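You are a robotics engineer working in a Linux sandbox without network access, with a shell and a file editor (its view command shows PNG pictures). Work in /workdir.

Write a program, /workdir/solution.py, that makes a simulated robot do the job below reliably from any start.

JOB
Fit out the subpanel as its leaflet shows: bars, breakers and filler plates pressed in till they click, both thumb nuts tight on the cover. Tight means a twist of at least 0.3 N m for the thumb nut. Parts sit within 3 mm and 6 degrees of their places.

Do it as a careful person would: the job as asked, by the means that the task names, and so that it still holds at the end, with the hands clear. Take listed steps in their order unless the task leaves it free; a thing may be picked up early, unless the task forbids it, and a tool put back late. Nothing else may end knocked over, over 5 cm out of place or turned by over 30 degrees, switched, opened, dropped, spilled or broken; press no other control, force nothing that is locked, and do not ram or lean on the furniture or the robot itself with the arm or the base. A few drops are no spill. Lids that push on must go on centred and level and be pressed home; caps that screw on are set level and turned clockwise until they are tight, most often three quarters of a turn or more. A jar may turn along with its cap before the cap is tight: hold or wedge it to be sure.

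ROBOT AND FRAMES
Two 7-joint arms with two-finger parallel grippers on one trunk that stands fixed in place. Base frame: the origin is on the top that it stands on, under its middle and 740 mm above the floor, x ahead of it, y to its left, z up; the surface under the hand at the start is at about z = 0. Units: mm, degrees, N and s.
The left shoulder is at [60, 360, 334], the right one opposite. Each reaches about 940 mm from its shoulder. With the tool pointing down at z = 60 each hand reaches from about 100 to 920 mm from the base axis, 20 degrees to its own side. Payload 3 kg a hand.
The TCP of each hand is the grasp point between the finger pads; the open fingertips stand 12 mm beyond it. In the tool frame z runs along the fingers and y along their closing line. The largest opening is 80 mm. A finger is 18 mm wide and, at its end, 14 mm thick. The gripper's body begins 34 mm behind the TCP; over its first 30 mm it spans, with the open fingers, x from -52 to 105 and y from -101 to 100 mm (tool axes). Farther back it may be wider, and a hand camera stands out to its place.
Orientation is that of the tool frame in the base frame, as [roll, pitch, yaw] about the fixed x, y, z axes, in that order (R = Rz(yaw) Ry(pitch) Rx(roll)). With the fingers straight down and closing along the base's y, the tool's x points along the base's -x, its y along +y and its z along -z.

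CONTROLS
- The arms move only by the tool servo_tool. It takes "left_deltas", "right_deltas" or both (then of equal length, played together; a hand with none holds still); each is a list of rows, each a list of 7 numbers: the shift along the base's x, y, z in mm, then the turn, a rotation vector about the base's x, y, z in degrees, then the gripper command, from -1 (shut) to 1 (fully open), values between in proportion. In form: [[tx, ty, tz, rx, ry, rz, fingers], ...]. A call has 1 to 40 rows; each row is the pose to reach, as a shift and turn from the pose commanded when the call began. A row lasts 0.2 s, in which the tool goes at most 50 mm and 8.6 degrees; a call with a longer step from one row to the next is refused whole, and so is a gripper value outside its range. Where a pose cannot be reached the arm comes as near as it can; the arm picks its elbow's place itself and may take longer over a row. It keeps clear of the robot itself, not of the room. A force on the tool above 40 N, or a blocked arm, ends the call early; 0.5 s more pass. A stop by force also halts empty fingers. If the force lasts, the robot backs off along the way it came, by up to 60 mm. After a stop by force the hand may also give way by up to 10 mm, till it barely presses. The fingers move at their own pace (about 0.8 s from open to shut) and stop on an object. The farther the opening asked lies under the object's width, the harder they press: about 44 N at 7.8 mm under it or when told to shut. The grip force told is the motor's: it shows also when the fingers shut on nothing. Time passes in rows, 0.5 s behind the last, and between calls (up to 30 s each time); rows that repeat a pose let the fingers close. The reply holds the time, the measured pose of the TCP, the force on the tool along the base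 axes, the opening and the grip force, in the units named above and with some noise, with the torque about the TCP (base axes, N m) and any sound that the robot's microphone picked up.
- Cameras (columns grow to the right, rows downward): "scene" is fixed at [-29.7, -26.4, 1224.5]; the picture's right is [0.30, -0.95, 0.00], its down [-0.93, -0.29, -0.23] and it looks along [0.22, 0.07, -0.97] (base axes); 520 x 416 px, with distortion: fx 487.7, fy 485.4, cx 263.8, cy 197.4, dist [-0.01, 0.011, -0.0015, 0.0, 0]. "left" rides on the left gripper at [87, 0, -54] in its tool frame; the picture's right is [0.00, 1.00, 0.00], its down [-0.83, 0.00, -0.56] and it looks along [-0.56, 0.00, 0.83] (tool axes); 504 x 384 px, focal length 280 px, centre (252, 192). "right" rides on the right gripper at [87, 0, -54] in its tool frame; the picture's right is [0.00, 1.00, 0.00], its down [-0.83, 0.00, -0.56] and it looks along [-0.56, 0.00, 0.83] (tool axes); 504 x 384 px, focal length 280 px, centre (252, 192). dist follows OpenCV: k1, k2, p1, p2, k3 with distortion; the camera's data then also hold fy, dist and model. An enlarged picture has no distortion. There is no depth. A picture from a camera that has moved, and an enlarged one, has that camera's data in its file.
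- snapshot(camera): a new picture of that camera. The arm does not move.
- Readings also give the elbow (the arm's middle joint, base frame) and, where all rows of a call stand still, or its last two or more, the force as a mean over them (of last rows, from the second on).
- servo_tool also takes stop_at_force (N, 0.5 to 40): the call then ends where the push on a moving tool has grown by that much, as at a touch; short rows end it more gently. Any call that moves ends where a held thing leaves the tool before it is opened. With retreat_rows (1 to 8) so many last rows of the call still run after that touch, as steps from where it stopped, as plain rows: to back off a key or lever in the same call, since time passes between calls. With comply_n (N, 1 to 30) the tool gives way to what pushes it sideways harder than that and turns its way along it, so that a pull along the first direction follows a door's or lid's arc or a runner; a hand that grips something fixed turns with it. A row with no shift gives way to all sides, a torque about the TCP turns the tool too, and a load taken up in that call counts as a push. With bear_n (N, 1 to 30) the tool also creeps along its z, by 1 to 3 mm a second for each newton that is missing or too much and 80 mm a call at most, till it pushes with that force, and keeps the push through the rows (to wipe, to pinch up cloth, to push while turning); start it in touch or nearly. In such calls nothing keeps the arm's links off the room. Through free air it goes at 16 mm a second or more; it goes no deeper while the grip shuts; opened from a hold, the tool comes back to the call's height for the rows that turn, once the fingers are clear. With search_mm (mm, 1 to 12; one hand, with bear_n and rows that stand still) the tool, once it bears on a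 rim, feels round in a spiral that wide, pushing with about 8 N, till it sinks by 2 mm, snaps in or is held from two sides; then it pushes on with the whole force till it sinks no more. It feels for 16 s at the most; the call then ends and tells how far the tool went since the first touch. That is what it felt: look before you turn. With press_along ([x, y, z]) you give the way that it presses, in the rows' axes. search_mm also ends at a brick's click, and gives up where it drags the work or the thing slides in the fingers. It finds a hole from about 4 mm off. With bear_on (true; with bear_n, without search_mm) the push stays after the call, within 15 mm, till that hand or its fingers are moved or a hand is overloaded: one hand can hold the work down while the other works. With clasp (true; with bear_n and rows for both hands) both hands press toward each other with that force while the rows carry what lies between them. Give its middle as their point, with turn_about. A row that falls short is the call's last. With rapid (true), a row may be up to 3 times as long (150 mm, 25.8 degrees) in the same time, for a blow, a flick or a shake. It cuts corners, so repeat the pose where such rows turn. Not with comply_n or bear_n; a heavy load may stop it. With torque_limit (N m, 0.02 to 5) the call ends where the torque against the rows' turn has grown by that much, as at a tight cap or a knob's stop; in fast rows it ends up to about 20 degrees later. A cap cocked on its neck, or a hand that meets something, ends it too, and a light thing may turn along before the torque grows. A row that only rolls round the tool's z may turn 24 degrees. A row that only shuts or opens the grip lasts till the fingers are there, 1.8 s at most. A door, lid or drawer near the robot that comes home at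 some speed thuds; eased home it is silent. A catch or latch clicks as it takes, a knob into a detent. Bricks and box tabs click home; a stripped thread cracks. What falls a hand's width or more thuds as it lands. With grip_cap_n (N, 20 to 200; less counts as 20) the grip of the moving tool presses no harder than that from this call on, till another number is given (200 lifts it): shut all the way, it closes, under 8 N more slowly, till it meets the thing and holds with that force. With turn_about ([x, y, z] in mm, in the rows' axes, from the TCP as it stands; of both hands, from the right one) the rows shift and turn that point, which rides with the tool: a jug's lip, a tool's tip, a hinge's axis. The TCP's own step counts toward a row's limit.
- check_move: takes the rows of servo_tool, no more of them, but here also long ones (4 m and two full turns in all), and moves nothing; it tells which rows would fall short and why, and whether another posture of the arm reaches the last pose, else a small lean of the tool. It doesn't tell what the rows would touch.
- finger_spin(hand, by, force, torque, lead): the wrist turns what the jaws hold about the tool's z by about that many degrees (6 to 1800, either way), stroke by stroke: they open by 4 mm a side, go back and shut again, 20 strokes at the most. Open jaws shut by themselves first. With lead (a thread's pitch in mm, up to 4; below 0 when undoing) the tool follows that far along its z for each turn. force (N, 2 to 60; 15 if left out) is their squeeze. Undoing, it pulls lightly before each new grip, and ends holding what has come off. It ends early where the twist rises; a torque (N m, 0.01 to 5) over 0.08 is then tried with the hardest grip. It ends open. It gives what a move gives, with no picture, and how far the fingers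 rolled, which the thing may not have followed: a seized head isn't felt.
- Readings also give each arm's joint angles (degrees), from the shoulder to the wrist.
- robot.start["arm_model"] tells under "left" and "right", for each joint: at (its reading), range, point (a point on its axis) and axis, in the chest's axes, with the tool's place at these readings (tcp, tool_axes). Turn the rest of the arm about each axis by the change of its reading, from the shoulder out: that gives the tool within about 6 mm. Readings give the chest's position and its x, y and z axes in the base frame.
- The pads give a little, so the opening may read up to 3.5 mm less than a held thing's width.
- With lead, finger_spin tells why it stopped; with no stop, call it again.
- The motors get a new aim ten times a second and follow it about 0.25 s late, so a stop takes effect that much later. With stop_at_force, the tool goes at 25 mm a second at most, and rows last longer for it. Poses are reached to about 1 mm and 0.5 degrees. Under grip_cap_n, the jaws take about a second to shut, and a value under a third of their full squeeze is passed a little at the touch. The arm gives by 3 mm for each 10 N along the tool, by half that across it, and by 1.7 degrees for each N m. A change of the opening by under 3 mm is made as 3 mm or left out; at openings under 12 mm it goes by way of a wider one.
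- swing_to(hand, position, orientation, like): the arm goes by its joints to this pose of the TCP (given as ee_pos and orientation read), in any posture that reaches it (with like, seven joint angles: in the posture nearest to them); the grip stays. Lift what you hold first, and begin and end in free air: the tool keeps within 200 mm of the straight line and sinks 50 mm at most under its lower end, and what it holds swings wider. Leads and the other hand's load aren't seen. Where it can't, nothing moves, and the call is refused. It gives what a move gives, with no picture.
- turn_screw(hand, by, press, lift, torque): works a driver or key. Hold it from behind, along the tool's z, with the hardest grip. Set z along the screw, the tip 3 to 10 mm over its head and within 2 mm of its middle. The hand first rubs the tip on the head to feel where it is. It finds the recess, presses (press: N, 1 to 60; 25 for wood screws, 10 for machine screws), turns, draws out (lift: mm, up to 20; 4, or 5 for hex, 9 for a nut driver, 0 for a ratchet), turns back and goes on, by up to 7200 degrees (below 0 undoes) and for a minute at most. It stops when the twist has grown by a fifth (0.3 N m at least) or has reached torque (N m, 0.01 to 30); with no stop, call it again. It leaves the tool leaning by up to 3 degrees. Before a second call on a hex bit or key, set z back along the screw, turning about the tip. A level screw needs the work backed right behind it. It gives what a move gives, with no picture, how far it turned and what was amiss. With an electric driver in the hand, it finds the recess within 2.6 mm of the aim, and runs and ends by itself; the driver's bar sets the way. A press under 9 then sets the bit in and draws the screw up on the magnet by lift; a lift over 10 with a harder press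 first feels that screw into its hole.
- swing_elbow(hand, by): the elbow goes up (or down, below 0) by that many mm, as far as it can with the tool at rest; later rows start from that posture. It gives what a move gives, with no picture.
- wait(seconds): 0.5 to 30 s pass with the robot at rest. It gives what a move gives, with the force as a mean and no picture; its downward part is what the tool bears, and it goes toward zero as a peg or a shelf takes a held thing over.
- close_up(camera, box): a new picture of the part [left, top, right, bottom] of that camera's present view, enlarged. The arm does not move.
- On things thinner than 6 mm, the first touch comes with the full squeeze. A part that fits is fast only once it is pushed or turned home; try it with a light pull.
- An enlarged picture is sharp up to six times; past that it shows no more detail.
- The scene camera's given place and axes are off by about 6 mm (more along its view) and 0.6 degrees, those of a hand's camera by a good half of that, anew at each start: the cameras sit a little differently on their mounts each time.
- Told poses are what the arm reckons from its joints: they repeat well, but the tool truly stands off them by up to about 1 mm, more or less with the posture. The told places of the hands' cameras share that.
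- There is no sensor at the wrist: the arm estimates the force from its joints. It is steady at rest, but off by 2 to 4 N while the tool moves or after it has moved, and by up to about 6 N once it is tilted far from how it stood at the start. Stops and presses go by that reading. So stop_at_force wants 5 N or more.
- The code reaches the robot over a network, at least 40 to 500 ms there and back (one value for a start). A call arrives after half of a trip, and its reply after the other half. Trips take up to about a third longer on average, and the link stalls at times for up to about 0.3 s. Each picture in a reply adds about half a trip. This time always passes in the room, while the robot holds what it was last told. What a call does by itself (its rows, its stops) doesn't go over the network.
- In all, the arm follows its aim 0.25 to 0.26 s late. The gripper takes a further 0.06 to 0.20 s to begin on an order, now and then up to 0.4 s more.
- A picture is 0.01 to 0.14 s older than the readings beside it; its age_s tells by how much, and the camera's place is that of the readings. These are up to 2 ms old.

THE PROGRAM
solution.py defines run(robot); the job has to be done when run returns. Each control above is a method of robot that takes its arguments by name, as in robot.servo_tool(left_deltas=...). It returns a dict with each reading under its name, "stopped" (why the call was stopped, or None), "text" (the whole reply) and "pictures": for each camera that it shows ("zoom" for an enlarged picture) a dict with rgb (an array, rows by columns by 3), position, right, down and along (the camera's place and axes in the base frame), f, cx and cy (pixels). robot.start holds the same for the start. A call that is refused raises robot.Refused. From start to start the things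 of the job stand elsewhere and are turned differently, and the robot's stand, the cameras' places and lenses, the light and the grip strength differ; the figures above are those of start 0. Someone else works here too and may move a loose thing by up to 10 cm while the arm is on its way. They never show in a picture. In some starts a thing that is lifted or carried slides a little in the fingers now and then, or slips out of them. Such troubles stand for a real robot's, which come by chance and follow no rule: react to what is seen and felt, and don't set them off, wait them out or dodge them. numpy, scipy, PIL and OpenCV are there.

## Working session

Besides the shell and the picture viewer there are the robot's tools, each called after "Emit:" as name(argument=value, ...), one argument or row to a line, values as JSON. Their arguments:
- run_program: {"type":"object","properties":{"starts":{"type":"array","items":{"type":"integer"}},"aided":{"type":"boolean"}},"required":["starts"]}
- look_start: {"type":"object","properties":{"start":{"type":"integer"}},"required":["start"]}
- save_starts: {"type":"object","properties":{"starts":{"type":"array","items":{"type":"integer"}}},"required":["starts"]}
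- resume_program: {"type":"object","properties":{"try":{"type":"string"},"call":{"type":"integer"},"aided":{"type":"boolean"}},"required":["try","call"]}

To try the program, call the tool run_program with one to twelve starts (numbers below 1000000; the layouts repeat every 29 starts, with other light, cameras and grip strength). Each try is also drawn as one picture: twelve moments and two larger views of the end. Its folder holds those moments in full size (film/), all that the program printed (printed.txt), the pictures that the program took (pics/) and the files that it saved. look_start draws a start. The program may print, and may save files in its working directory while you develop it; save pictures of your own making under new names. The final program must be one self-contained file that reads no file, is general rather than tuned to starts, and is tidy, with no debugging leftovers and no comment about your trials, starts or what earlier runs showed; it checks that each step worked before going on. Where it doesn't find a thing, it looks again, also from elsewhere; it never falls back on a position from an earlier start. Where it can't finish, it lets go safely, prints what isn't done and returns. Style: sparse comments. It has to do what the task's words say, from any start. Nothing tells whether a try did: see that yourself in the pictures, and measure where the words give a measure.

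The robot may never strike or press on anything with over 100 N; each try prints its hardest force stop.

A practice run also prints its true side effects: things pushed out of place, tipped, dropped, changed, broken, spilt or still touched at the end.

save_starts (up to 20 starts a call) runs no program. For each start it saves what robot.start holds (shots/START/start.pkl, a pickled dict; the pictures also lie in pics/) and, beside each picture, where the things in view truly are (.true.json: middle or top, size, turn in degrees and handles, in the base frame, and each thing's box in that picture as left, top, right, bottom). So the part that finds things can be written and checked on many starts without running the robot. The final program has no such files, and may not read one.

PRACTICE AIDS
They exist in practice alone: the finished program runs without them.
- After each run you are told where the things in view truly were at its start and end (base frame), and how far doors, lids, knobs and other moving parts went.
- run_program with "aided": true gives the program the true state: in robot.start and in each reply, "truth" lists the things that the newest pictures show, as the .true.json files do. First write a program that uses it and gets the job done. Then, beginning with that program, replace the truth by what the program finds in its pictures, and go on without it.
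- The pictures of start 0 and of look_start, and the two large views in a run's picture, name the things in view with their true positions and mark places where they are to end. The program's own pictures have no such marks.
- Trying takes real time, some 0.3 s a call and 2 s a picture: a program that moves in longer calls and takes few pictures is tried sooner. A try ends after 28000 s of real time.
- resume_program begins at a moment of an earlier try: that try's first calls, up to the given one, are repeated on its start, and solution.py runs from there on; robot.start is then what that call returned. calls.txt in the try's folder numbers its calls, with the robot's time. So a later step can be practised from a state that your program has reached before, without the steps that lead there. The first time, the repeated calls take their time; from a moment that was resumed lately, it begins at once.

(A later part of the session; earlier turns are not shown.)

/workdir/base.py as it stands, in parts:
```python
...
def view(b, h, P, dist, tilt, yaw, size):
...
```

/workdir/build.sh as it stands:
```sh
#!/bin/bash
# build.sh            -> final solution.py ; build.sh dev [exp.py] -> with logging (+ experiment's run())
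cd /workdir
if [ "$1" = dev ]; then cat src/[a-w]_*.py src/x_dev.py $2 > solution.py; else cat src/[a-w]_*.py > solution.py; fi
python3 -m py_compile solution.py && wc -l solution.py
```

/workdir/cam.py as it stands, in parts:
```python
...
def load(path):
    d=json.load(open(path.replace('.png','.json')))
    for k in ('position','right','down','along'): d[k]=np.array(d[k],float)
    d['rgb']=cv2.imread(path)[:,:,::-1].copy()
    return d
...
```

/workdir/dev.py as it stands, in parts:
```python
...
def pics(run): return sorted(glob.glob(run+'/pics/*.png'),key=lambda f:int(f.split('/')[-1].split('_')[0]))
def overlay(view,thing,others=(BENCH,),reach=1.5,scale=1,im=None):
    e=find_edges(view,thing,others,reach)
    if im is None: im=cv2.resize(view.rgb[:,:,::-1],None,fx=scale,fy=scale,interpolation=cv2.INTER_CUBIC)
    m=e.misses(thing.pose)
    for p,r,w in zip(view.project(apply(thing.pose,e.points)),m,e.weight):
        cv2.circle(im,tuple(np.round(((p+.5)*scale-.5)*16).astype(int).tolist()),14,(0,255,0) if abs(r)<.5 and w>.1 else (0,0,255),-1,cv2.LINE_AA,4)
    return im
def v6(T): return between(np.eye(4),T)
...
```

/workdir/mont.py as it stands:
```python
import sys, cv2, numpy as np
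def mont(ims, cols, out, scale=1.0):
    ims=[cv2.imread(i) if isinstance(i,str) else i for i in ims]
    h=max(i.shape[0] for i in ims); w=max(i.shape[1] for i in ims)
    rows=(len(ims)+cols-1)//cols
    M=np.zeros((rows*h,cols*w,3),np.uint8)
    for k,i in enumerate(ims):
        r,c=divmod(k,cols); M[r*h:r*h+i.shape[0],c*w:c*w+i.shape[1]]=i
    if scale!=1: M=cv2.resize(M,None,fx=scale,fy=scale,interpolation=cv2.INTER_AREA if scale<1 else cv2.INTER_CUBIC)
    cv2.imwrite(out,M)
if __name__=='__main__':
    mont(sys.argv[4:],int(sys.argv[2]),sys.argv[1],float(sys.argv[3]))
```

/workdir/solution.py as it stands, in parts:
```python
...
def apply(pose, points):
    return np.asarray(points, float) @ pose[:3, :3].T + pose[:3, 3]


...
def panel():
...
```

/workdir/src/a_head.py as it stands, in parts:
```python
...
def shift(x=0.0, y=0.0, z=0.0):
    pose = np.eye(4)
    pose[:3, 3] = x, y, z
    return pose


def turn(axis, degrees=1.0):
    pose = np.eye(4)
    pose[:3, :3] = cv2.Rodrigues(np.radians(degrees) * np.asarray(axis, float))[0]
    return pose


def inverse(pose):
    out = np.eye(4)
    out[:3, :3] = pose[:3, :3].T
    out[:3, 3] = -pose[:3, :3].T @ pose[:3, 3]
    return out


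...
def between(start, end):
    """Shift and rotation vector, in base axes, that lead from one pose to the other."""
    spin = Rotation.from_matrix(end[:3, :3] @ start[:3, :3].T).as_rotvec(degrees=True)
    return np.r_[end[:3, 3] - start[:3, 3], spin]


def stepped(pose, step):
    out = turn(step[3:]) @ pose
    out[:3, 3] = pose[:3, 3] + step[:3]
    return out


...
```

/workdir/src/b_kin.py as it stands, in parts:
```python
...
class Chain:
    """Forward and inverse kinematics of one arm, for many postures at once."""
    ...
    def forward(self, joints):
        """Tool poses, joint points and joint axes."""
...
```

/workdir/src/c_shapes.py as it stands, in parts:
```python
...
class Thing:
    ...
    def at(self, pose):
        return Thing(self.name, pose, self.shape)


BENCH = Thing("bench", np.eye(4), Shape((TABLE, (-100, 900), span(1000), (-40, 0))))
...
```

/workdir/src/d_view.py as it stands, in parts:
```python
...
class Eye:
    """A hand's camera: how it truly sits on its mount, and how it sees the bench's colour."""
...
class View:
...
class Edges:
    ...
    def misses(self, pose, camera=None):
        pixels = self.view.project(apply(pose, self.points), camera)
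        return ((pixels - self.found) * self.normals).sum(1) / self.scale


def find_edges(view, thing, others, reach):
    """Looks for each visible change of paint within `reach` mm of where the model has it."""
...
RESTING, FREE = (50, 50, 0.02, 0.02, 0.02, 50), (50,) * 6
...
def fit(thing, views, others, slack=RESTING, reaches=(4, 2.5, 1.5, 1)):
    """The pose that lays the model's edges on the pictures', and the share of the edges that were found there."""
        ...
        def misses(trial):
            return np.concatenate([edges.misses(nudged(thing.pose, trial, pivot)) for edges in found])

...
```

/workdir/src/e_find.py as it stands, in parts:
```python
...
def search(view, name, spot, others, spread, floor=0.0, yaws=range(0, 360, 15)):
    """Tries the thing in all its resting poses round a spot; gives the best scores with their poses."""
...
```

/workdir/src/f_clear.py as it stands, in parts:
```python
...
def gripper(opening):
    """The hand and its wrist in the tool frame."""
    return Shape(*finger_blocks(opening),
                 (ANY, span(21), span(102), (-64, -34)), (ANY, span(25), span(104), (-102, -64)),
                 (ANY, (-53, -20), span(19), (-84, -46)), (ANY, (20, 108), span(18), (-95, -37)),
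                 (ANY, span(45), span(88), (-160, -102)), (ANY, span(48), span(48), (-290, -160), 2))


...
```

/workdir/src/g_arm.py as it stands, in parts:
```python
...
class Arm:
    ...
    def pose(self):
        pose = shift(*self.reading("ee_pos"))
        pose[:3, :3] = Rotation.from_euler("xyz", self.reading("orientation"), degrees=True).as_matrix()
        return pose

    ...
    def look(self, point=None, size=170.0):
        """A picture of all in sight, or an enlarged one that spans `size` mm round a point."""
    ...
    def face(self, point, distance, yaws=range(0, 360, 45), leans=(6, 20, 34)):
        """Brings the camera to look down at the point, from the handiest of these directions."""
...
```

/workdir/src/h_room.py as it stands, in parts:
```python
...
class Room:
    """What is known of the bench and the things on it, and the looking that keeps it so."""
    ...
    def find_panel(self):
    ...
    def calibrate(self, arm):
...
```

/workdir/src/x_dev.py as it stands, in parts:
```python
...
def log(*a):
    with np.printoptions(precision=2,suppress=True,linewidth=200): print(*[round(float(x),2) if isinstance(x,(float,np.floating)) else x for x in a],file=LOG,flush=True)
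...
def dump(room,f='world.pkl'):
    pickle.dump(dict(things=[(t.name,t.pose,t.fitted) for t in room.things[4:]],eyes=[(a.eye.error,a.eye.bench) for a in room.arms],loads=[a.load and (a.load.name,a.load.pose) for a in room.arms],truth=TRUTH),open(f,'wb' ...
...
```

```bash
cd /workdir; cat runs/009_start0/log.txt | cut -c1-190 | head -150; for s in 2 3; do grep -E "BAD|MISSED|REFUSED|Error|cpu|calibrate |find_large" runs/009_start$s/log.txt | grep -v '^#.*close_up' | grep -v swing\<; done
```

```text
# 1 r swing<travel<park 2.2 [ 586.8 -463.2  361.6] F [ 0.7  0.3 -1.1] w 80.2 
# 2 r swing<travel<park 4.3 [ 332.1 -749.8  399.4] F [-1.  -0.6 -1.8] w 80.2 
# 3 l swing<travel<face 6.2 [305.2 259.8 427.4] F [-0.8  1.7  1.1] w 80.2 
# 4 l look<find_panel<run snapshot
# 5 l swing<travel<face 8.3 [475.9 260.1 426.6] F [-2.3  0.8  1.2] w 80.2 
# 6 l look<find_panel<run snapshot
# 7 l swing<travel<park 11.1 [331.8 749.7 400.2] F [-2.   1.2 -1.5] w 80.2 
# 8 r swing<travel<face 14.0 [ 513.7 -352.2  409.6] F [ 0.6 -1.1 -1.3] w 80.2 
# 9 r swing<travel<face 16.0 [305.1  -0.6 427.1] F [-0.3  0.3  0.3] w 80.2 
# 10 r look<find_panel<run snapshot
# 11 r swing<travel<face 18.6 [475.1   0.2 426.8] F [-1.  -0.1  0.8] w 80.2 
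# 12 r look<find_panel<run snapshot
   find_large 2.7s panel [325.71 199.49  40.5 ] z [ 0. -0.  1.] x [-0.01 -1.   -0.  ] 1.0 0.43
   find_large 0.2s leaflet [702.59 273.63  92.54] z [-0.88  0.01  0.47] x [-0.01 -1.   -0.  ] 1.0 0.73
# 13 r swing<travel<face 23.3 [344.8 206.6 230.4] F [ 0.  -0.8  0.2] w 80.2 
# 14 r look<calibrate<g close_up
# 15 r look<calibrate<g close_up
# 16 r swing<travel<face 29.6 [349.1 265.9 218. ] F [-0.2 -0.2 -0.2] w 80.2 
# 17 r look<calibrate<g close_up
# 18 r look<calibrate<g close_up
# 19 r swing<travel<face 31.9 [391.2 224.  218.1] F [-0.3 -0.6 -0.3] w 80.2 
# 20 r look<calibrate<g close_up
# 21 r look<calibrate<g close_up
# 22 r swing<travel<face 35.1 [349.6 133.8 218.1] F [ 0.1  0.9 -0.2] w 80.2 
# 23 r look<calibrate<g close_up
# 24 r look<calibrate<g close_up
# 25 r swing<travel<face REFUSED swing_to was refused: it found no way there; nothing moved
# 26 r swing<travel<face 38.9 [258.9 175.8 218. ] F [ 0.  -0.4 -1.4] w 80.2 
# 27 r look<calibrate<g close_up
# 28 r look<calibrate<g close_up
   calibrate 2.6s [-0.31 -0.78  0.44  0.22  0.08  0.03] [324.24 200.28   0.07  -0.07   0.04 -89.9 ]
# 29 r swing<travel<park 44.5 [ 589.  -303.9  316.2] F [-0.8 -0.1 -0.1] w 80.2 
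# 30 r swing<travel<park 48.0 [ 333.4 -748.8  398.7] F [-0.4  0.9 -1.4] w 80.2 
# 31 l swing<travel<face 50.9 [345.1 200.3 230.1] F [-0.8  1.   0.3] w 80.2 
# 32 l look<calibrate<g close_up
# 33 l look<calibrate<g close_up
# 34 l swing<travel<face 54.7 [348.9 266.1 218.3] F [0.9 0.7 0.1] w 80.2 
# 35 l look<calibrate<g close_up
# 36 l look<calibrate<g close_up
# 37 l swing<travel<face 57.4 [394.9 200.1 218.4] F [-2.   1.3 -0.6] w 80.2 
# 38 l look<calibrate<g close_up
# 39 l look<calibrate<g close_up
# 40 l swing<travel<face 59.7 [348.  134.  217.7] F [ 0.8  0.9 -0.7] w 80.2 
# 41 l look<calibrate<g close_up
# 42 l look<calibrate<g close_up
# 43 l swing<travel<face 67.2 [331.2 219.9 230.5] F [-0.8  1.   0. ] w 80.2 
# 44 l look<calibrate<g close_up
# 45 l look<calibrate<g close_up
   calibrate 2.4s [-1.2  -0.85 -1.29 -0.06  0.15 -0.11] [324.92 199.38   0.17  -0.02  -0.09 -89.92]
# 46 l swing<travel<face 71.6 [350.5 497.4 408.3] F [-0.1  1.2 -0.8] w 80.2 
# 47 l look<find_cover<run snapshot
   find_large 0.3s cover [276.85 600.84  23.6 ] z [-0.05  0.01  1.  ] x [ 0.53 -0.85  0.04] 1.0 0.83
# 48 l swing<travel<face 76.7 [234.8 674.5 300.4] F [-1.6  0.7  0. ] w 80.2 
# 49 l look<find_cover<run close_up
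# 50 l swing<travel<face 80.6 [234.6 527.8 300.7] F [-0.8  0.4  0.4] w 80.2 
# 51 l look<find_cover<run close_up
   find_large 0.1s rest [310.56 520.13   9.  ] z [-0.  0.  1.] x [-0.34  0.94 -0.  ] 1.0 0.22
# 52 l swing<travel<face 83.9 [471.6 302.5 359.1] F [-0.8  2.8  0.5] w 80.2 
# 53 l look<take_stock<survey snapshot
# 54 l look<take_stock<survey close_up
   locate 0.5s ['yellow breaker'] [459.78 165.62  15.  ] -> None
# 55 l look<take_stock<survey close_up
   locate 0.1s ['thumb nut'] [569.06  22.03  15.  ] -> None
# 56 l look<take_stock<survey close_up
   locate 0.2s ['thumb nut'] [459.78 165.51  15.  ] -> thumb nut [459.93 165.77   9.  ] z [0. 0. 1.] x [ 0.99 -0.15  0.  ] 0.56
# 57 l look<take_stock<survey close_up
   locate 1.3s ['main breaker', 'white bar'] [456.81  -4.92  15.  ] -> white bar [460.96  -9.02   7.41] z [ 0.93 -0.32 -0.21] x [0.32 0.95 0.  ] 0.91
# 58 l swing<travel<face 90.1 [201.5 197.9 358.7] F [-1.4  1.5 -1.8] w 80.2 
# 59 l look<take_stock<survey snapshot
# 60 l look<take_stock<survey close_up
   locate 0.5s ['red breaker'] [113.59  14.65  15.  ] -> red breaker [111.4   34.93  12.55] z [ 0.15 -0.99 -0.  ] x [-0. -0.  1.] 0.71
# 61 l look<take_stock<survey close_up
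   locate 0.5s ['blue breaker'] [144.84 162.99  15.  ] -> blue breaker [145.32 168.84  34.5 ] z [-0. -0.  1.] x [-0.92  0.39  0.  ] 0.76
# 62 l look<take_stock<survey close_up
   locate 0.5s ['yellow breaker'] [215.87 134.46  15.  ] -> None
# 63 l look<take_stock<survey close_up
   locate 0.9s ['green bar'] [253.24 -18.49  15.  ] -> green bar [246.59 -34.95   7.41] z [ 0.54 -0.82 -0.21] x [ 0.84  0.55 -0.  ] 0.64
# 64 l look<take_stock<survey close_up
   locate 0.2s ['thumb nut'] [215.76 133.52  15.  ] -> thumb nut [215.7  133.95   9.  ] z [-0.  0.  1.] x [ 0.99 -0.16  0.  ] 0.56
# 65 l swing<travel<park 96.4 [402.4 382.  385.1] F [-1.3  1.6 -0.1] w 80.2 
# 66 l swing<travel<park 98.5 [332.3 749.1 399.9] F [0.6 0.8 0.4] w 80.2 
# 67 r swing<travel<face 101.2 [ 563.8 -419.4  377. ] F [ 0.8 -0.4  0.7] w 80.2 
# 68 r swing<travel<face 103.9 [472.1  -2.9 358.6] F [ 1.1 -0.4 -1.4] w 80.2 
# 69 r look<take_stock<survey snapshot
# 70 r look<take_stock<survey close_up
   locate 0.5s ['red breaker'] [ 575.92 -145.98   15.  ] -> red breaker [ 563.33 -128.86   12.55] z [ 0.56 -0.83 -0.  ] x [ 0. -0.  1.] 0.8
# 71 r look<take_stock<survey close_up
   locate 0.6s ['blue breaker'] [ 317.75 -119.31   15.  ] -> blue breaker [ 315.59 -133.11   12.55] z [ 0.18  0.98 -0.  ] x [-0.  0.  1.] 0.73
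# 72 r look<take_stock<survey close_up
   locate 0.6s ['yellow breaker'] [568.07  21.18  15.  ] -> yellow breaker [563.25   4.79  12.55] z [ 0.22  0.98 -0.  ] x [0. 0. 1.] 0.83
# 73 r look<take_stock<survey close_up
   locate 0.3s ['filler plate'] [ 458.19 -201.43   15.  ] -> filler plate [ 457.58 -211.79   11.  ] z [ 0. -0.  1.] x [0.65 0.76 0.  ] 0.92
# 74 r swing<travel<face 109.6 [202.5 -60.  359. ] F [-0.8 -0.3  0.1] w 80.2 
# 75 r look<take_stock<survey snapshot
# 76 r look<take_stock<survey close_up
   locate 0.6s ['blue breaker'] [108.75 -86.83  15.  ] -> blue breaker [121.6  -75.12  12.55] z [-0.75 -0.66 -0.  ] x [-0. -0.  1.] 0.86
# 77 r look<take_stock<survey close_up
   locate 0.4s ['filler plate'] [ 268.44 -217.9    15.  ] -> filler plate [ 269.69 -220.85   11.  ] z [ 0. -0.  1.] x [-0.29  0.96  0.  ] 0.95
# 78 r swing<travel<face 114.2 [ 503.  -329.   359.2] F [-0.2 -0.1 -0.5] w 80.2 
# 79 r look<take_stock<survey snapshot
# 80 r look<take_stock<survey close_up
   locate 1.2s ['main breaker', 'white bar'] [ 450.52 -300.87   15.  ] -> main breaker [ 452.32 -307.47   25.25] z [ 0.93  0.37 -0.  ] x [-0.  0.  1.] 0.88
# 81 r look<take_stock<survey close_up
   locate 1.2s ['main breaker', 'white bar'] [ 625.28 -233.86   15.  ] -> None
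AUDIT ok cover [276.69 601.2   22.07] 0.37 3.33 3 1.0
AUDIT ok rest [310.56 520.13   9.  ] 1.03 0.0 0 1.0
AUDIT ok thumb nut [459.93 165.77   9.  ] 0.24 0.0 0 0.56
AUDIT ok white bar [460.96  -9.02   7.41] 0.04 102.0 102 0.91
AUDIT ok red breaker [111.4   34.93  12.55] 0.4 90.0 90 0.71
AUDIT ok blue breaker [145.32 168.84  34.5 ] 0.36 0.0 0 0.76
AUDIT ok green bar [246.59 -34.95   7.41] 0.41 102.0 102 0.64
AUDIT ok thumb nut [215.7  133.95   9.  ] 0.3 0.0 0 0.56
AUDIT ok red breaker [ 563.33 -128.86   12.55] 2.02 90.0 90 0.8
AUDIT ok blue breaker [ 315.59 -133.11   12.55] 0.98 90.0 90 0.73
AUDIT ok yellow breaker [563.25   4.79  12.55] 1.09 90.0 90 0.83
AUDIT ok filler plate [ 457.58 -211.79   11.  ] 1.28 0.0 0 0.92
AUDIT ok blue breaker [121.6  -75.12  12.55] 0.97 90.0 90 0.86
AUDIT ok filler plate [ 269.69 -220.85   11.  ] 1.74 0.0 0 0.95
AUDIT ok main breaker [ 452.32 -307.47   25.25] 1.77 90.0 90 0.88
cpu 22.01
   find_large 2.6s panel [325.65  97.7   40.5 ] z [0. 0. 1.] x [-0. -1.  0.] 1.0 0.29
   find_large 0.2s leaflet [620.78 132.57  92.54] z [-0.78 -0.41  0.47] x [ 0.47 -0.88 -0.  ] 1.0 0.12
   calibrate 2.9s [-0.99 -2.39  0.85 -0.11 -0.04  0.77] [325.05  97.52   0.12  -0.22  -0.25 -90.8 ]
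   calibrate 2.9s [ 4.35 -3.96  3.13 -0.05 -0.25  0.12] [325.4   99.7    0.23  -0.14  -0.23 -90.38]
   find_large 0.3s cover [251.28 451.16  26.28] z [0.07 0.06 1.  ] x [-0.23  0.97 -0.04] 1.0 0.86
   find_large 0.1s rest [ 25.87 247.18   9.  ] z [0. 0. 1.] x [ 1.   -0.05  0.  ] 1.0 0.0
AUDIT BAD rest [ 25.87 247.18   9.  ] 309.29 0.0 0 1.0
AUDIT BAD thumb nut [414.55 431.43  13.2 ] 243.46 90.0 0 0.52
AUDIT BAD thumb nut [185.67 313.12  13.2 ] 329.62 90.0 0 0.49
AUDIT BAD blue breaker [ 406.24 -200.84   12.55] 4.71 90.0 90 0.55
AUDIT BAD blue breaker [ 540.55 -188.96   12.55] 5.25 90.0 90 0.72
AUDIT BAD green bar [503.69  -9.09   7.41] 3.35 102.0 102 0.52
AUDIT BAD red breaker [155.32  69.18  12.55] 3.12 90.0 90 0.51
AUDIT BAD filler plate [ 251.11 -208.84   11.  ] 90.36 0.0 0 0.39
AUDIT BAD filler plate [ 228.19 -181.99   11.  ] 95.45 180.0 0 0.41
AUDIT MISSED ('white bar', (441.0, 200.0, 7.0))
AUDIT MISSED ('main breaker', (220.0, -207.0, 25.0))
AUDIT MISSED ('filler plate', (317.0, -147.0, 11.0))
AUDIT MISSED ('thumb nut', (496.0, 202.0, 9.0))
cpu 23.66
   find_large 2.6s panel [324.75 196.61  40.5 ] z [ 0. -0.  1.] x [-0.01 -1.   -0.  ] 1.0 0.34
   find_large 0.1s leaflet [665.   316.45  92.54] z [-0.88 -0.02  0.47] x [ 0.02 -1.    0.  ] 1.0 0.51
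   calibrate 2.5s [-3.58 -0.81 -0.3   0.12  0.07 -0.13] [324.1  199.84   0.09   0.02   0.17 -89.74]
   calibrate 2.6s [ 2.9  -1.   -5.16 -0.26  0.13  0.49] [324.   200.05   0.2    0.04   0.08 -90.36]
   find_large 0.3s cover [304.7  541.69  30.47] z [ 0.   -0.01  1.  ] x [-0.98  0.18  0.  ] 1.0 0.8
   find_large 0.1s rest [334.05 504.57   9.  ] z [ 0. -0.  1.] x [-0.04  1.    0.  ] 1.0 0.48
AUDIT BAD green bar [498.77  -4.74   7.41] 3.32 102.0 102 0.72
AUDIT BAD filler plate [ 570.65 -222.05   11.  ] 2.53 0.0 0 0.95
AUDIT MISSED ('main breaker', (642.0, 25.0, 25.0))
cpu 22.34
```

```bash
cd /workdir && cat >> dev.py <<'EOF'
import re,os
def calls(run,pat):
    """(number, hand) of picture calls whose log line matches"""
    return [(int(l.split()[1]),l.split()[2]) for l in open(run+'/log.txt') if l.startswith('#') and re.search(pat,l) and ('close_up' in l or 'snapshot' in l)]
def picfile(run,n):
    ns=[c[0] for c in calls(run,'')]; return pics(run)[3:][ns.index(n)]
def world(run):
    w=pickle.load(open(run+'/world.pkl','rb')); E={}
    for h,(err,b) in zip('lr',w['eyes']): E[h]=Eye(); E[h].error=err; E[h].bench=b
    return [Thing(n,p,fitted=f) for n,p,f in w['things']],E,w
EOF
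cat > tmp/cal.py <<'EOF'
import sys; sys.path.insert(0,'.')
from dev import *
for run in sys.argv[1:]:
    T,E,w=world(run); pan=T[0]; nom=shift(*np.round(pan.pose[:2,3]/5)*5)@turn(Z,-90); ims=[]
    for h in 'rl':
        V=[View(load(picfile(run,n)),E[h]) for n,k in calls(run,'calibrate') if k==h]
        print(run,h,v6(E[h].error))
        for i in range(0,len(V),2):
            p,sh=fit(pan.at(nom),V[i:i+2],[BENCH],FREE,(12,10,8,6,4,2.5,1.5,1,1))
            cam=nom@inverse(p)@V[i].pose
            print('   ',between(nom,p),round(sh,2),'mount',v6(inverse(V[i].told)@cam))
            ims.append(overlay(V[i],pan.at(p)))
mont(ims,4,'tmp/a.png',.75)
EOF
export OMP_NUM_THREADS=1; ls runs/009_start2/pics | head -12; python3 tmp/cal.py runs/009_start{0,3,2}
```

```text
000_left.json
000_left.png
000_right.json
000_right.png
000_scene.json
000_scene.png
004_left.json
004_left.png
006_left.json
006_left.png
011_right.json
011_right.png
runs/009_start0 r [-0.31 -0.78  0.44  0.22  0.08  0.03]
    [-7.33  0.24 11.72  0.13 13.49  0.06] 0.77 mount [ 21.78 -62.87  19.17 -12.43  -4.6   -0.41]
    [-0.8   0.39 -0.13 -0.08  0.33  0.14] 0.86 mount [-0.39  0.41  0.47  0.41  0.24  0.31]
    [-1.17  0.15 -0.1  -0.03 -0.25  0.15] 0.78 mount [ 1.2  -2.79 -0.31 -0.   -0.1   0.1 ]
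    [-1.3   1.62 -3.04  0.67 -1.37  0.11] 0.6 mount [-7.92  0.09 -3.03  0.37  1.27  0.99]
    [-0.19  0.38 -0.17  0.06 -0.4   0.08] 0.74 mount [-0.89  1.54  0.48  0.61  0.1   0.15]
runs/009_start0 l [-1.2  -0.85 -1.29 -0.06  0.15 -0.11]
    [-5.43 -0.86  7.77 -0.6  10.25  0.08] 0.7 mount [ -3.39 -52.09  10.78 -10.31   0.72   0.04]
    [ 0.01 -0.72  0.08 -0.14  0.25  0.08] 0.9 mount [-2.1  -0.25 -1.5   0.16  0.26  0.06]
    [-0.48 -0.63 -0.12 -0.02 -0.24  0.08] 0.76 mount [-1.5  -2.47 -1.75 -0.29  0.09 -0.06]
    [-1.21  0.96 -1.99  0.51 -0.62 -0.15] 0.61 mount [-6.06  0.63 -3.55  0.2   0.87  0.19]
    [-5.29 -0.61  6.48 -0.17 12.36 -0.06] 0.64 mount [ 56.5  -23.72  11.26  -4.43 -11.33  -1.46]
runs/009_start3 r [-3.58 -0.81 -0.3   0.12  0.07 -0.13]
    [-7.6  -0.14 10.25  0.58 12.76  0.25] 0.79 mount [ 20.15 -58.23  16.18 -11.66  -4.85  -0.46]
    [-0.84 -0.34 -0.45  0.01  0.28  0.27] 0.85 mount [-3.43 -0.59 -0.97  0.21  0.14  0.24]
    [-1.16 -0.16  0.15  0.02 -0.22  0.35] 0.82 mount [-2.13 -2.99 -0.91 -0.09 -0.17  0.13]
    [-0.87 -0.38  0.6   0.05  0.14  0.24] 0.92 mount [-3.3  -0.57  0.26  0.22 -0.16  0.  ]
    [-0.43 -0.15 -0.37  0.21 -0.1   0.27] 0.77 mount [-2.06  0.68 -0.32  0.29 -0.22 -0.  ]
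runs/009_start3 l [ 2.9  -1.   -5.16 -0.26  0.13  0.49]
    [-1.18  0.12  0.25  0.01  0.26 -0.38] 0.77 mount [ 2.66 -1.33 -4.8  -0.52  0.16  0.12]
    [-1.1  -0.17 -0.35 -0.26  0.43 -0.32] 0.86 mount [ 1.44  0.89 -5.61  0.12  0.57  0.4 ]
    [-1.3  -0.15  0.31  0.   -0.03 -0.37] 0.77 mount [ 1.69 -2.41 -5.65 -0.29  0.34  0.19]
    [-0.82  0.31  0.66  0.21  0.37 -0.41] 0.92 mount [ 2.42 -0.07 -4.82  0.06  0.13 -0.  ]
    [-6.62  0.04  8.63  0.77 13.06 -0.38] 0.64 mount [ 64.31 -21.49  10.95  -4.11 -12.25  -1.32]
runs/009_start2 r [-0.99 -2.39  0.85 -0.11 -0.04  0.77]
    [-0.44 -2.5   0.28 -0.38 -0.26 -0.8 ] 0.86 mount [-1.72 -0.51  1.31  0.    0.49  0.02]
    [ 0.34 -2.44  0.37 -0.26  0.11 -0.8 ] 0.91 mount [-4.42 -2.87  0.05  0.17  0.42  0.12]
    [-0.44 -2.42 -0.02 -0.33 -0.19 -0.78] 0.79 mount [-3.54 -3.76  0.12 -0.17  0.09 -0.09]
    [ 0.18 -2.11  0.04 -0.39 -0.05 -0.91] 0.84 mount [-3.69 -2.78  1.93 -0.49  0.4  -0.03]
    [ 0.08 -2.76  0.29 -0.23 -0.06 -0.67] 0.88 mount [-2.11 -1.11  1.42 -0.34  0.01  0.1 ]
    [ 0.22 -2.44 -0.21 -0.1  -0.04 -0.8 ] 0.88 mount [-1.34 -1.68  1.07 -0.1   0.5   0.17]
runs/009_start2 l [ 4.35 -3.96  3.13 -0.05 -0.25  0.12]
    [ 0.35 -0.32  0.42 -0.19 -0.26 -0.42] 0.89 mount [ 3.05 -3.23  3.52  0.13  0.06 -0.27]
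    [ 0.42 -0.2   0.37 -0.16  0.08 -0.41] 0.92 mount [ 2.7  -3.27  3.47  0.12 -0.01 -0.21]
    [ 0.04 -0.39 -0.01 -0.23 -0.29 -0.28] 0.79 mount [ 4.65 -5.13  3.01 -0.25 -0.35 -0.29]
    [ 0.41 -0.24  0.13 -0.18 -0.12 -0.38] 0.86 mount [ 3.34 -4.88  3.37 -0.26  0.   -0.17]
    [-5.33 -0.23  8.57 -0.05 12.84 -0.46] 0.65 mount [ 62.61 -27.37  19.03  -4.52 -12.18  -1.57]
    [ 0.46 -0.04  0.38 -0.14 -0.15 -0.34] 0.87 mount [ 2.74 -4.05  3.23  0.03  0.09 -0.06]
```

View /workdir/tmp/a.png

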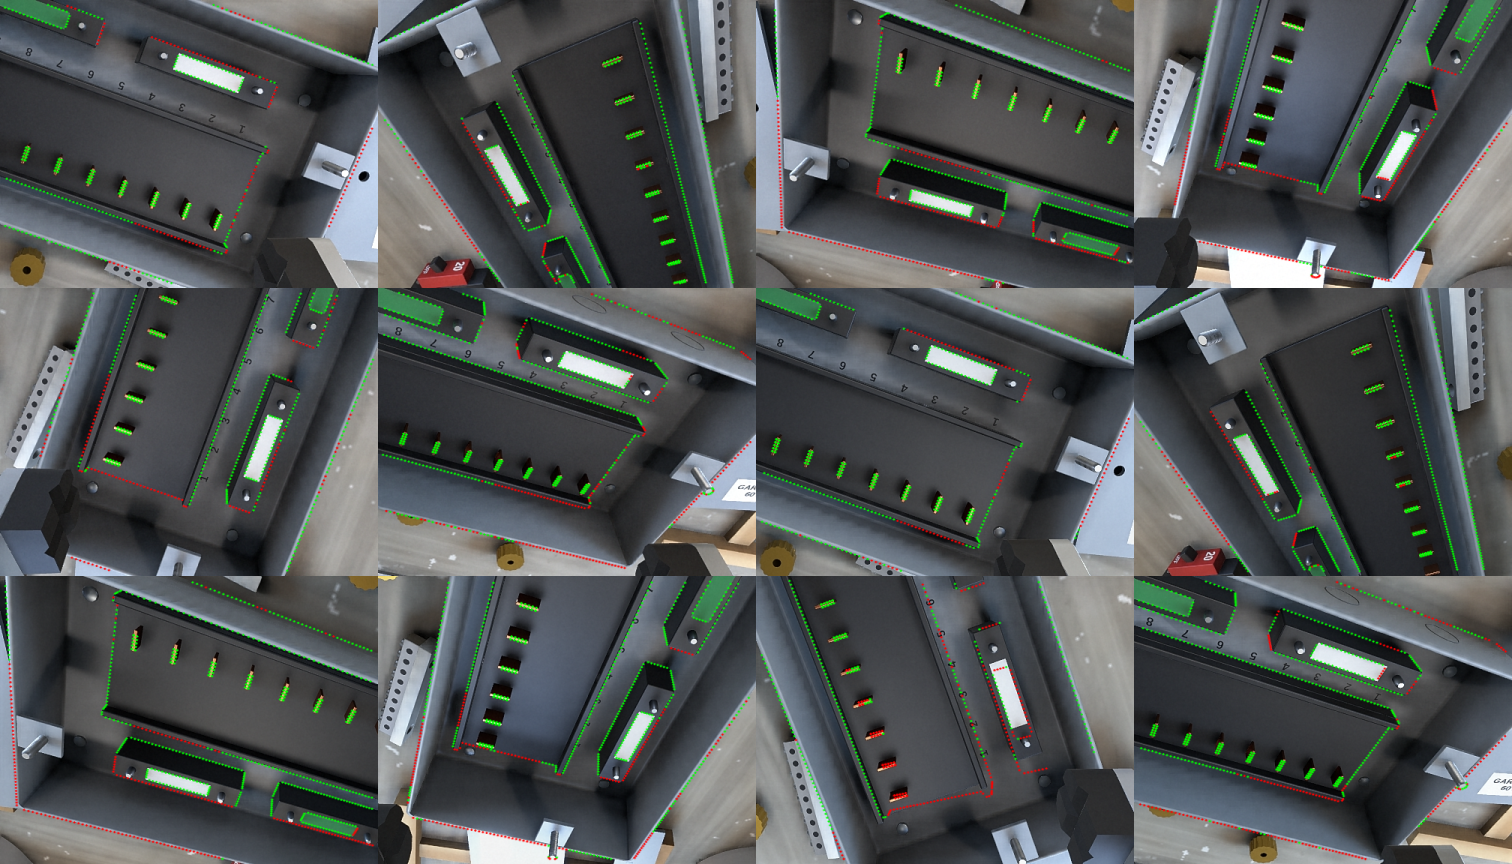

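```bash
cd /workdir
cat > tmp/e2.py <<'EOF'
def run(robot):
    room=Room(robot); Q=[]
    try:
        room.find_panel()
        rng=np.random.default_rng(1)
        for arm in (room.right,room.left):
            room.calibrate(arm)
            for k in range(22):
                d=rng.uniform(160,480)
                with contextlib.suppress(Setback):
                    arm.face(room.panel.middle+np.r_[rng.uniform(-.3,.3,2)*d,0],d,yaws=(k*16-170,),leans=(rng.uniform(0,38),))
                    for x in (-66,66): arm.look(apply(room.panel.pose,(x,0,25)),180); Q.append((NCALL[0],arm.hand,arm.joints,arm.pose))
    except Exception: log(traceback.format_exc())
    dump(room); pickle.dump(Q,open('q.pkl','wb'))
EOF
./build.sh dev tmp/e2.py; git add -A >/dev/null; git commit -qm "arm, room" 
```

```text
1008 solution.pybash: git: command not found
bash: git: command not found
```

Emit:
run_program(
  starts=[2,3],
  aided=true,
)

```text
start 2: the program ran to its end; ended at 190 s after 177 calls; force stops 0; side effects: none; picture: runs/010_start2/film.png
truly, at the start (base frame, mm): subpanel cover middle [251.0, 452.0, 26.0], turned 104.0 degrees; white neutral bar middle [441.0, 200.0, 7.0], turned 84.0 degrees; green ground bar middle [505.0, -6.0, 7.0], turned 53.0 degrees; white main breaker middle [220.0, -207.0, 25.0], turned -163.0 degrees; red breaker middle [154.0, 72.0, 12.0], turned 97.0 degrees; blue breaker middle [544.0, -185.0, 12.0], turned -152.0 degrees; blue breaker middle [241.0, -349.0, 12.0], turned 37.0 degrees; yellow breaker middle [427.0, -111.0, 12.0], turned -150.0 degrees; red breaker middle [469.0, -310.0, 12.0], turned -169.0 degrees; blue breaker middle [410.0, -198.0, 12.0], turned 153.0 degrees; filler plate middle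 [317.0, -147.0, 11.0], turned 62.0 degrees; filler plate middle [409.0, -391.0, 11.0], turned 109.0 degrees; thumb nut middle [496.0, 202.0, 9.0], turned 154.0 degrees; thumb nut middle [464.0, 92.0, 9.0], turned -122.0 degrees; subpanel leaflet middle [671.0, 108.0, 133.0], turned -90.0 degrees; cover rest middle [297.0, 396.0, 9.0], turned -84.0 degrees
truly, at the end (base frame, mm): subpanel cover middle [251.0, 452.0, 26.0], turned 104.0 degrees; white neutral bar middle [441.0, 200.0, 7.0], turned 84.0 degrees; green ground bar middle [505.0, -6.0, 7.0], turned 53.0 degrees; white main breaker middle [220.0, -207.0, 25.0], turned -163.0 degrees; blue breaker middle [544.0, -185.0, 12.0], turned -152.0 degrees; blue breaker middle [241.0, -349.0, 12.0], turned 37.0 degrees; yellow breaker middle [427.0, -111.0, 12.0], turned -150.0 degrees; red breaker middle [469.0, -310.0, 12.0], turned -169.0 degrees; blue breaker middle [410.0, -198.0, 12.0], turned 153.0 degrees; filler plate middle [317.0, -147.0, 11.0], turned 62.0 degrees; filler plate middle [409.0, -391.0, 11.0], turned 109.0 degrees; thumb nut middle [496.0, 202.0, 9.0], turned 154.0 degrees; thumb nut middle [464.0, 92.0, 9.0], turned -122.0 degrees; subpanel leaflet middle [671.0, 108.0, 133.0], turned -90.0 degrees

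start 3: the program ran to its end; ended at 250 s after 172 calls; force stops 0; side effects: none; picture: runs/010_start3/film.png
truly, at the start (base frame, mm): subpanel cover middle [304.0, 543.0, 31.0], turned 170.0 degrees; white neutral bar middle [452.0, 200.0, 7.0], turned 94.0 degrees; green ground bar middle [502.0, -4.0, 7.0], turned 108.0 degrees; white main breaker middle [642.0, 25.0, 25.0], turned 12.0 degrees; red breaker middle [244.0, -226.0, 12.0], turned 11.0 degrees; blue breaker middle [364.0, -98.0, 12.0], turned -118.0 degrees; blue breaker middle [134.0, 24.0, 12.0], turned -141.0 degrees; yellow breaker middle [365.0, -3.0, 12.0], turned 126.0 degrees; red breaker middle [346.0, -213.0, 12.0], turned 116.0 degrees; blue breaker middle [263.0, -355.0, 12.0], turned -134.0 degrees; filler plate middle [131.0, 215.0, 11.0], turned 36.0 degrees; filler plate middle [573.0, -223.0, 11.0], turned -27.0 degrees; thumb nut middle [472.0, 372.0, 9.0], turned -177.0 degrees; thumb nut middle [441.0, 305.0, 9.0], turned 35.0 degrees; cover rest middle [334.0, 505.0, 9.0], turned -87.0 degrees; subpanel leaflet middle [618.0, 307.0, 133.0], turned -89.0 degrees
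truly, at the end (base frame, mm): subpanel cover middle [304.0, 543.0, 31.0], turned 170.0 degrees; white neutral bar middle [452.0, 200.0, 7.0], turned 94.0 degrees; green ground bar middle [502.0, -4.0, 7.0], turned 108.0 degrees; white main breaker middle [642.0, 25.0, 25.0], turned 12.0 degrees; red breaker middle [244.0, -226.0, 12.0], turned 11.0 degrees; blue breaker middle [364.0, -98.0, 12.0], turned -118.0 degrees; yellow breaker middle [365.0, -3.0, 12.0], turned 126.0 degrees; red breaker middle [346.0, -213.0, 12.0], turned 116.0 degrees; blue breaker middle [263.0, -355.0, 12.0], turned -134.0 degrees; filler plate middle [131.0, 215.0, 11.0], turned 36.0 degrees; filler plate middle [573.0, -223.0, 11.0], turned -27.0 degrees; thumb nut middle [472.0, 372.0, 9.0], turned -177.0 degrees; thumb nut middle [441.0, 305.0, 9.0], turned 35.0 degrees; subpanel leaflet middle [618.0, 307.0, 133.0], turned -89.0 degrees
```

```bash
cd /workdir && rm -f .gitignore; cat > tmp/cal2.py <<'EOF'
import sys; sys.path.insert(0,'.')
from dev import *
from multiprocessing import Pool
def one(a):
    run,h=a; out=[]
    T,E,w=world(run); pan=T[0]; Q=[q for q in pickle.load(open(run+'/q.pkl','rb')) if q[1][0]==h]
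    ch=Chain(pickle.load(open('shots/'+run.split('start')[1]+'/start.pkl','rb')),Q[0][1])
    V=[View(load(picfile(run,q[0])),E[h]) for q in Q]; D=[]
    for i in range(0,len(V),2):
        p,sh=fit(pan,V[i:i+2],[BENCH],(50,50,1,.2,.2,50),(6,4,2.5))
        p,sh=fit(pan.at(p),V[i:i+2],[BENCH],FREE,(1.5,1,1))
        if sh>.7:
            es=[find_edges(v,pan.at(p),[BENCH],1) for v in V[i:i+2]]
            for e in es:
                k=(np.abs(e.misses(p))<.6)&(e.weight>.3); k[1::3]=k[2::3]=False
                e.points,e.normals,e.found,e.scale=e.points[k],e.normals[k],e.found[k],e.scale[k]
            D.append((es,Q[i],p))
    out.append(f'{run} {h} {len(D)} floor {np.std(np.concatenate([e.misses(p) for es,q,p in D for e in es])):.3f}')
    m=np.array([v6(inverse(q[3]@Eye.MOUNT)@es[0].view.told) for es,q,p in D]); out.append(f' told mount {m.mean(0)} {m.std(0)}')
    m=np.array([between(ch.forward(q[2])[0][0],q[3]) for es,q,p in D]); out.append(f' told-fk {m.mean(0)} {m.std(0)}')
    J=np.array([q[2] for es,q,p in D]); F0=ch.forward(J)[0]
    def res(x):
        P=stepped(shift(*pan.pose[:2,3])@turn(Z,-90),x[:6]); M=stepped(np.eye(4),x[6:12]); r=[]
        F=ch.forward(J+x[15:22])[0]
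        for (es,q,p),f,f0 in zip(D,F,F0):
            tool=stepped(q[3],np.r_[0,0,0,x[12:15]]); tool=stepped(tool,between(f0,f))
            for e in es:
                f_=e.view.focal; e.view.focal*=1+x[22]/100
                r.append(e.misses(P,tool@inverse(q[3])@e.view.told@M)); e.view.focal=f_
        return np.concatenate(r)
    b=[0,1,5,*range(6,12)]
    for name,idx in (('base',b),('panel6',b+[2,3,4]),('rot',b+[12,13,14]),('joints',b+[16,17,18,19,20]),('joints+p',b+[2,3,4,16,17,18,19,20]),('p6+f',b+[2,3,4,22])):
        def f(y): x=np.zeros(23); x[idx]=y; return res(x)
        s=least_squares(f,np.zeros(len(idx)),max_nfev=8); x=np.zeros(23); x[idx]=s.x
        out.append(f' {name:9}{np.std(s.fun):.3f} pan {x[:6]+np.r_[pan.pose[:2,3],0,0,0,0]} mount {x[6:12]} {x[12:][x[12:]!=0]}')
    return '\n'.join(out)
if __name__=='__main__':
    for o in Pool(2).imap(one,[(r,h) for r in sys.argv[1:] for h in 'rl']): print(o)
EOF
export OMP_NUM_THREADS=1; python3 tmp/cal2.py runs/010_start{2,3}
```

```text
runs/010_start2 r 19 floor 0.206
 told mount [-0.03  0.34 -0.07  0.01 -0.03 -0.04] [0.72 0.65 0.3  0.13 0.14 0.05]
 told-fk [ 0.16 -0.27 -0.26 -0.02  0.02 -0.  ] [0.28 0.27 0.29 0.04 0.05 0.06]
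 base     0.455 pan [325.03  97.58   0.     0.     0.     0.06] mount [-3.56 -2.37  1.57 -0.15  0.42 -0.02] []
 panel6   0.364 pan [325.05  97.49   2.28  -0.14   0.02   0.11] mount [-3.55 -1.99 -0.7  -0.21  0.42 -0.06] []
 rot      0.386 pan [325.52  98.35   0.     0.     0.     0.07] mount [-2.82 -2.06  1.44 -0.09  0.28  0.17] [ 0.17 -0.11  0.21]
 joints   0.298 pan [326.37  97.93   0.     0.     0.    -0.08] mount [-2.88 -2.46  0.78 -0.15  0.32  0.03] [ 0.08 -0.09 -0.02 -0.03 -0.15]
 joints+p 0.283 pan [326.65  97.91   1.15  -0.09  -0.11  -0.08] mount [-3.   -2.32  0.21 -0.17  0.34  0.04] [ 0.01 -0.1  -0.03 -0.04 -0.11]
 p6+f     0.364 pan [325.05  97.49   2.27  -0.15   0.02   0.11] mount [-3.55 -1.99 -0.79 -0.21  0.42 -0.06] [0.03]
runs/010_start2 l 20 floor 0.209
 told mount [ 0.13 -0.03  0.75 -0.02 -0.02 -0.03] [0.4  0.44 0.22 0.14 0.13 0.07]
 told-fk [ 0.21 -0.11 -0.03  0.   -0.01  0.01] [0.24 0.17 0.22 0.04 0.04 0.04]
 base     0.351 pan [325.53  99.65   0.     0.     0.    -0.07] mount [ 3.28 -3.85  3.53 -0.   -0.03 -0.19] []
 panel6   0.347 pan [325.5   99.63   0.24  -0.06   0.16  -0.06] mount [ 3.25 -3.75  3.33  0.   -0.02 -0.2 ] []
 rot      0.305 pan [324.94  99.98   0.     0.     0.    -0.02] mount [ 3.25 -3.99  3.47 -0.03 -0.04 -0.08] [0.08 0.12 0.15]
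 joints   0.333 pan [325.51  99.24   0.     0.     0.    -0.1 ] mount [ 3.21 -3.84  3.68  0.01 -0.01 -0.17] [ 0.    0.03 -0.04  0.03  0.02]
 joints+p 0.327 pan [325.58  99.21   0.46  -0.1    0.1   -0.07] mount [ 3.18 -3.72  3.35  0.01 -0.   -0.18] [-0.01  0.02 -0.05  0.03  0.03]
 p6+f     0.347 pan [325.5   99.63   0.24  -0.06   0.16  -0.06] mount [ 3.25 -3.75  3.29  0.   -0.02 -0.2 ] [0.01]
runs/010_start3 r 15 floor 0.211
 told mount [-0.02  0.34  0.04  0.02 -0.03  0.02] [0.68 0.6  0.25 0.1  0.09 0.06]
 told-fk [ 0.09 -0.02  0.04  0.01 -0.01 -0.  ] [0.51 0.25 0.38 0.06 0.04 0.08]
 base     0.381 pan [323.8  199.95   0.     0.     0.     0.07] mount [-2.69 -0.39  0.11  0.13 -0.13  0.01] []
 panel6   0.340 pan [323.85 199.91   1.44   0.11   0.06   0.08] mount [-2.63 -0.16 -1.26  0.1  -0.14 -0.01] []
 rot      0.304 pan [324.31 199.26   0.     0.     0.     0.01] mount [-2.9  -0.24 -0.    0.14 -0.09  0.01] [-0.16 -0.11 -0.05]
 joints   0.340 pan [323.58 200.     0.     0.     0.     0.04] mount [-2.27  0.03 -0.55  0.14 -0.2   0.07] [ 0.15  0.04 -0.11 -0.05  0.06]
 joints+p 0.280 pan [324.6  199.76   2.59   0.14  -0.03   0.03] mount [-2.31  0.1  -1.32  0.12 -0.2   0.04] [-0.13 -0.01  0.01 -0.06  0.05]
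 p6+f     0.329 pan [323.89 199.91   1.47   0.1    0.03   0.08] mount [-2.58 -0.14 -2.31  0.09 -0.15 -0.01] [0.34]
runs/010_start3 l 17 floor 0.209
 told mount [ 0.13  0.04  0.76  0.04 -0.01  0.03] [0.61 0.37 0.28 0.1  0.13 0.1 ]
 told-fk [-0.03  0.12  0.09 -0.   -0.02  0.  ] [0.24 0.21 0.31 0.06 0.05 0.06]
 base     0.370 pan [323.96 200.37   0.     0.     0.    -0.07] mount [ 2.33 -0.99 -4.84 -0.24  0.27  0.23] []
 panel6   0.339 pan [323.98 200.31   1.2    0.2    0.16  -0.05] mount [ 2.18 -0.52 -5.94 -0.24  0.29  0.2 ] []
 rot      0.312 pan [324.82 199.89   0.     0.     0.    -0.15] mount [ 2.57 -0.65 -4.83 -0.19  0.21  0.33] [-0.1  -0.2   0.04]
 joints   0.285 pan [325.47 199.89   0.     0.     0.    -0.04] mount [ 2.21 -0.95 -4.65 -0.2   0.26  0.18] [ 0.01 -0.05 -0.08 -0.08 -0.11]
 joints+p 0.265 pan [325.25 200.1    1.12   0.14   0.1   -0.  ] mount [ 2.16 -0.67 -5.66 -0.22  0.27  0.13] [-0.05 -0.04 -0.02 -0.08 -0.1 ]
 p6+f     0.338 pan [323.97 200.32   1.17   0.2    0.16  -0.05] mount [ 2.18 -0.51 -6.25 -0.23  0.29  0.2 ] [0.11]
```

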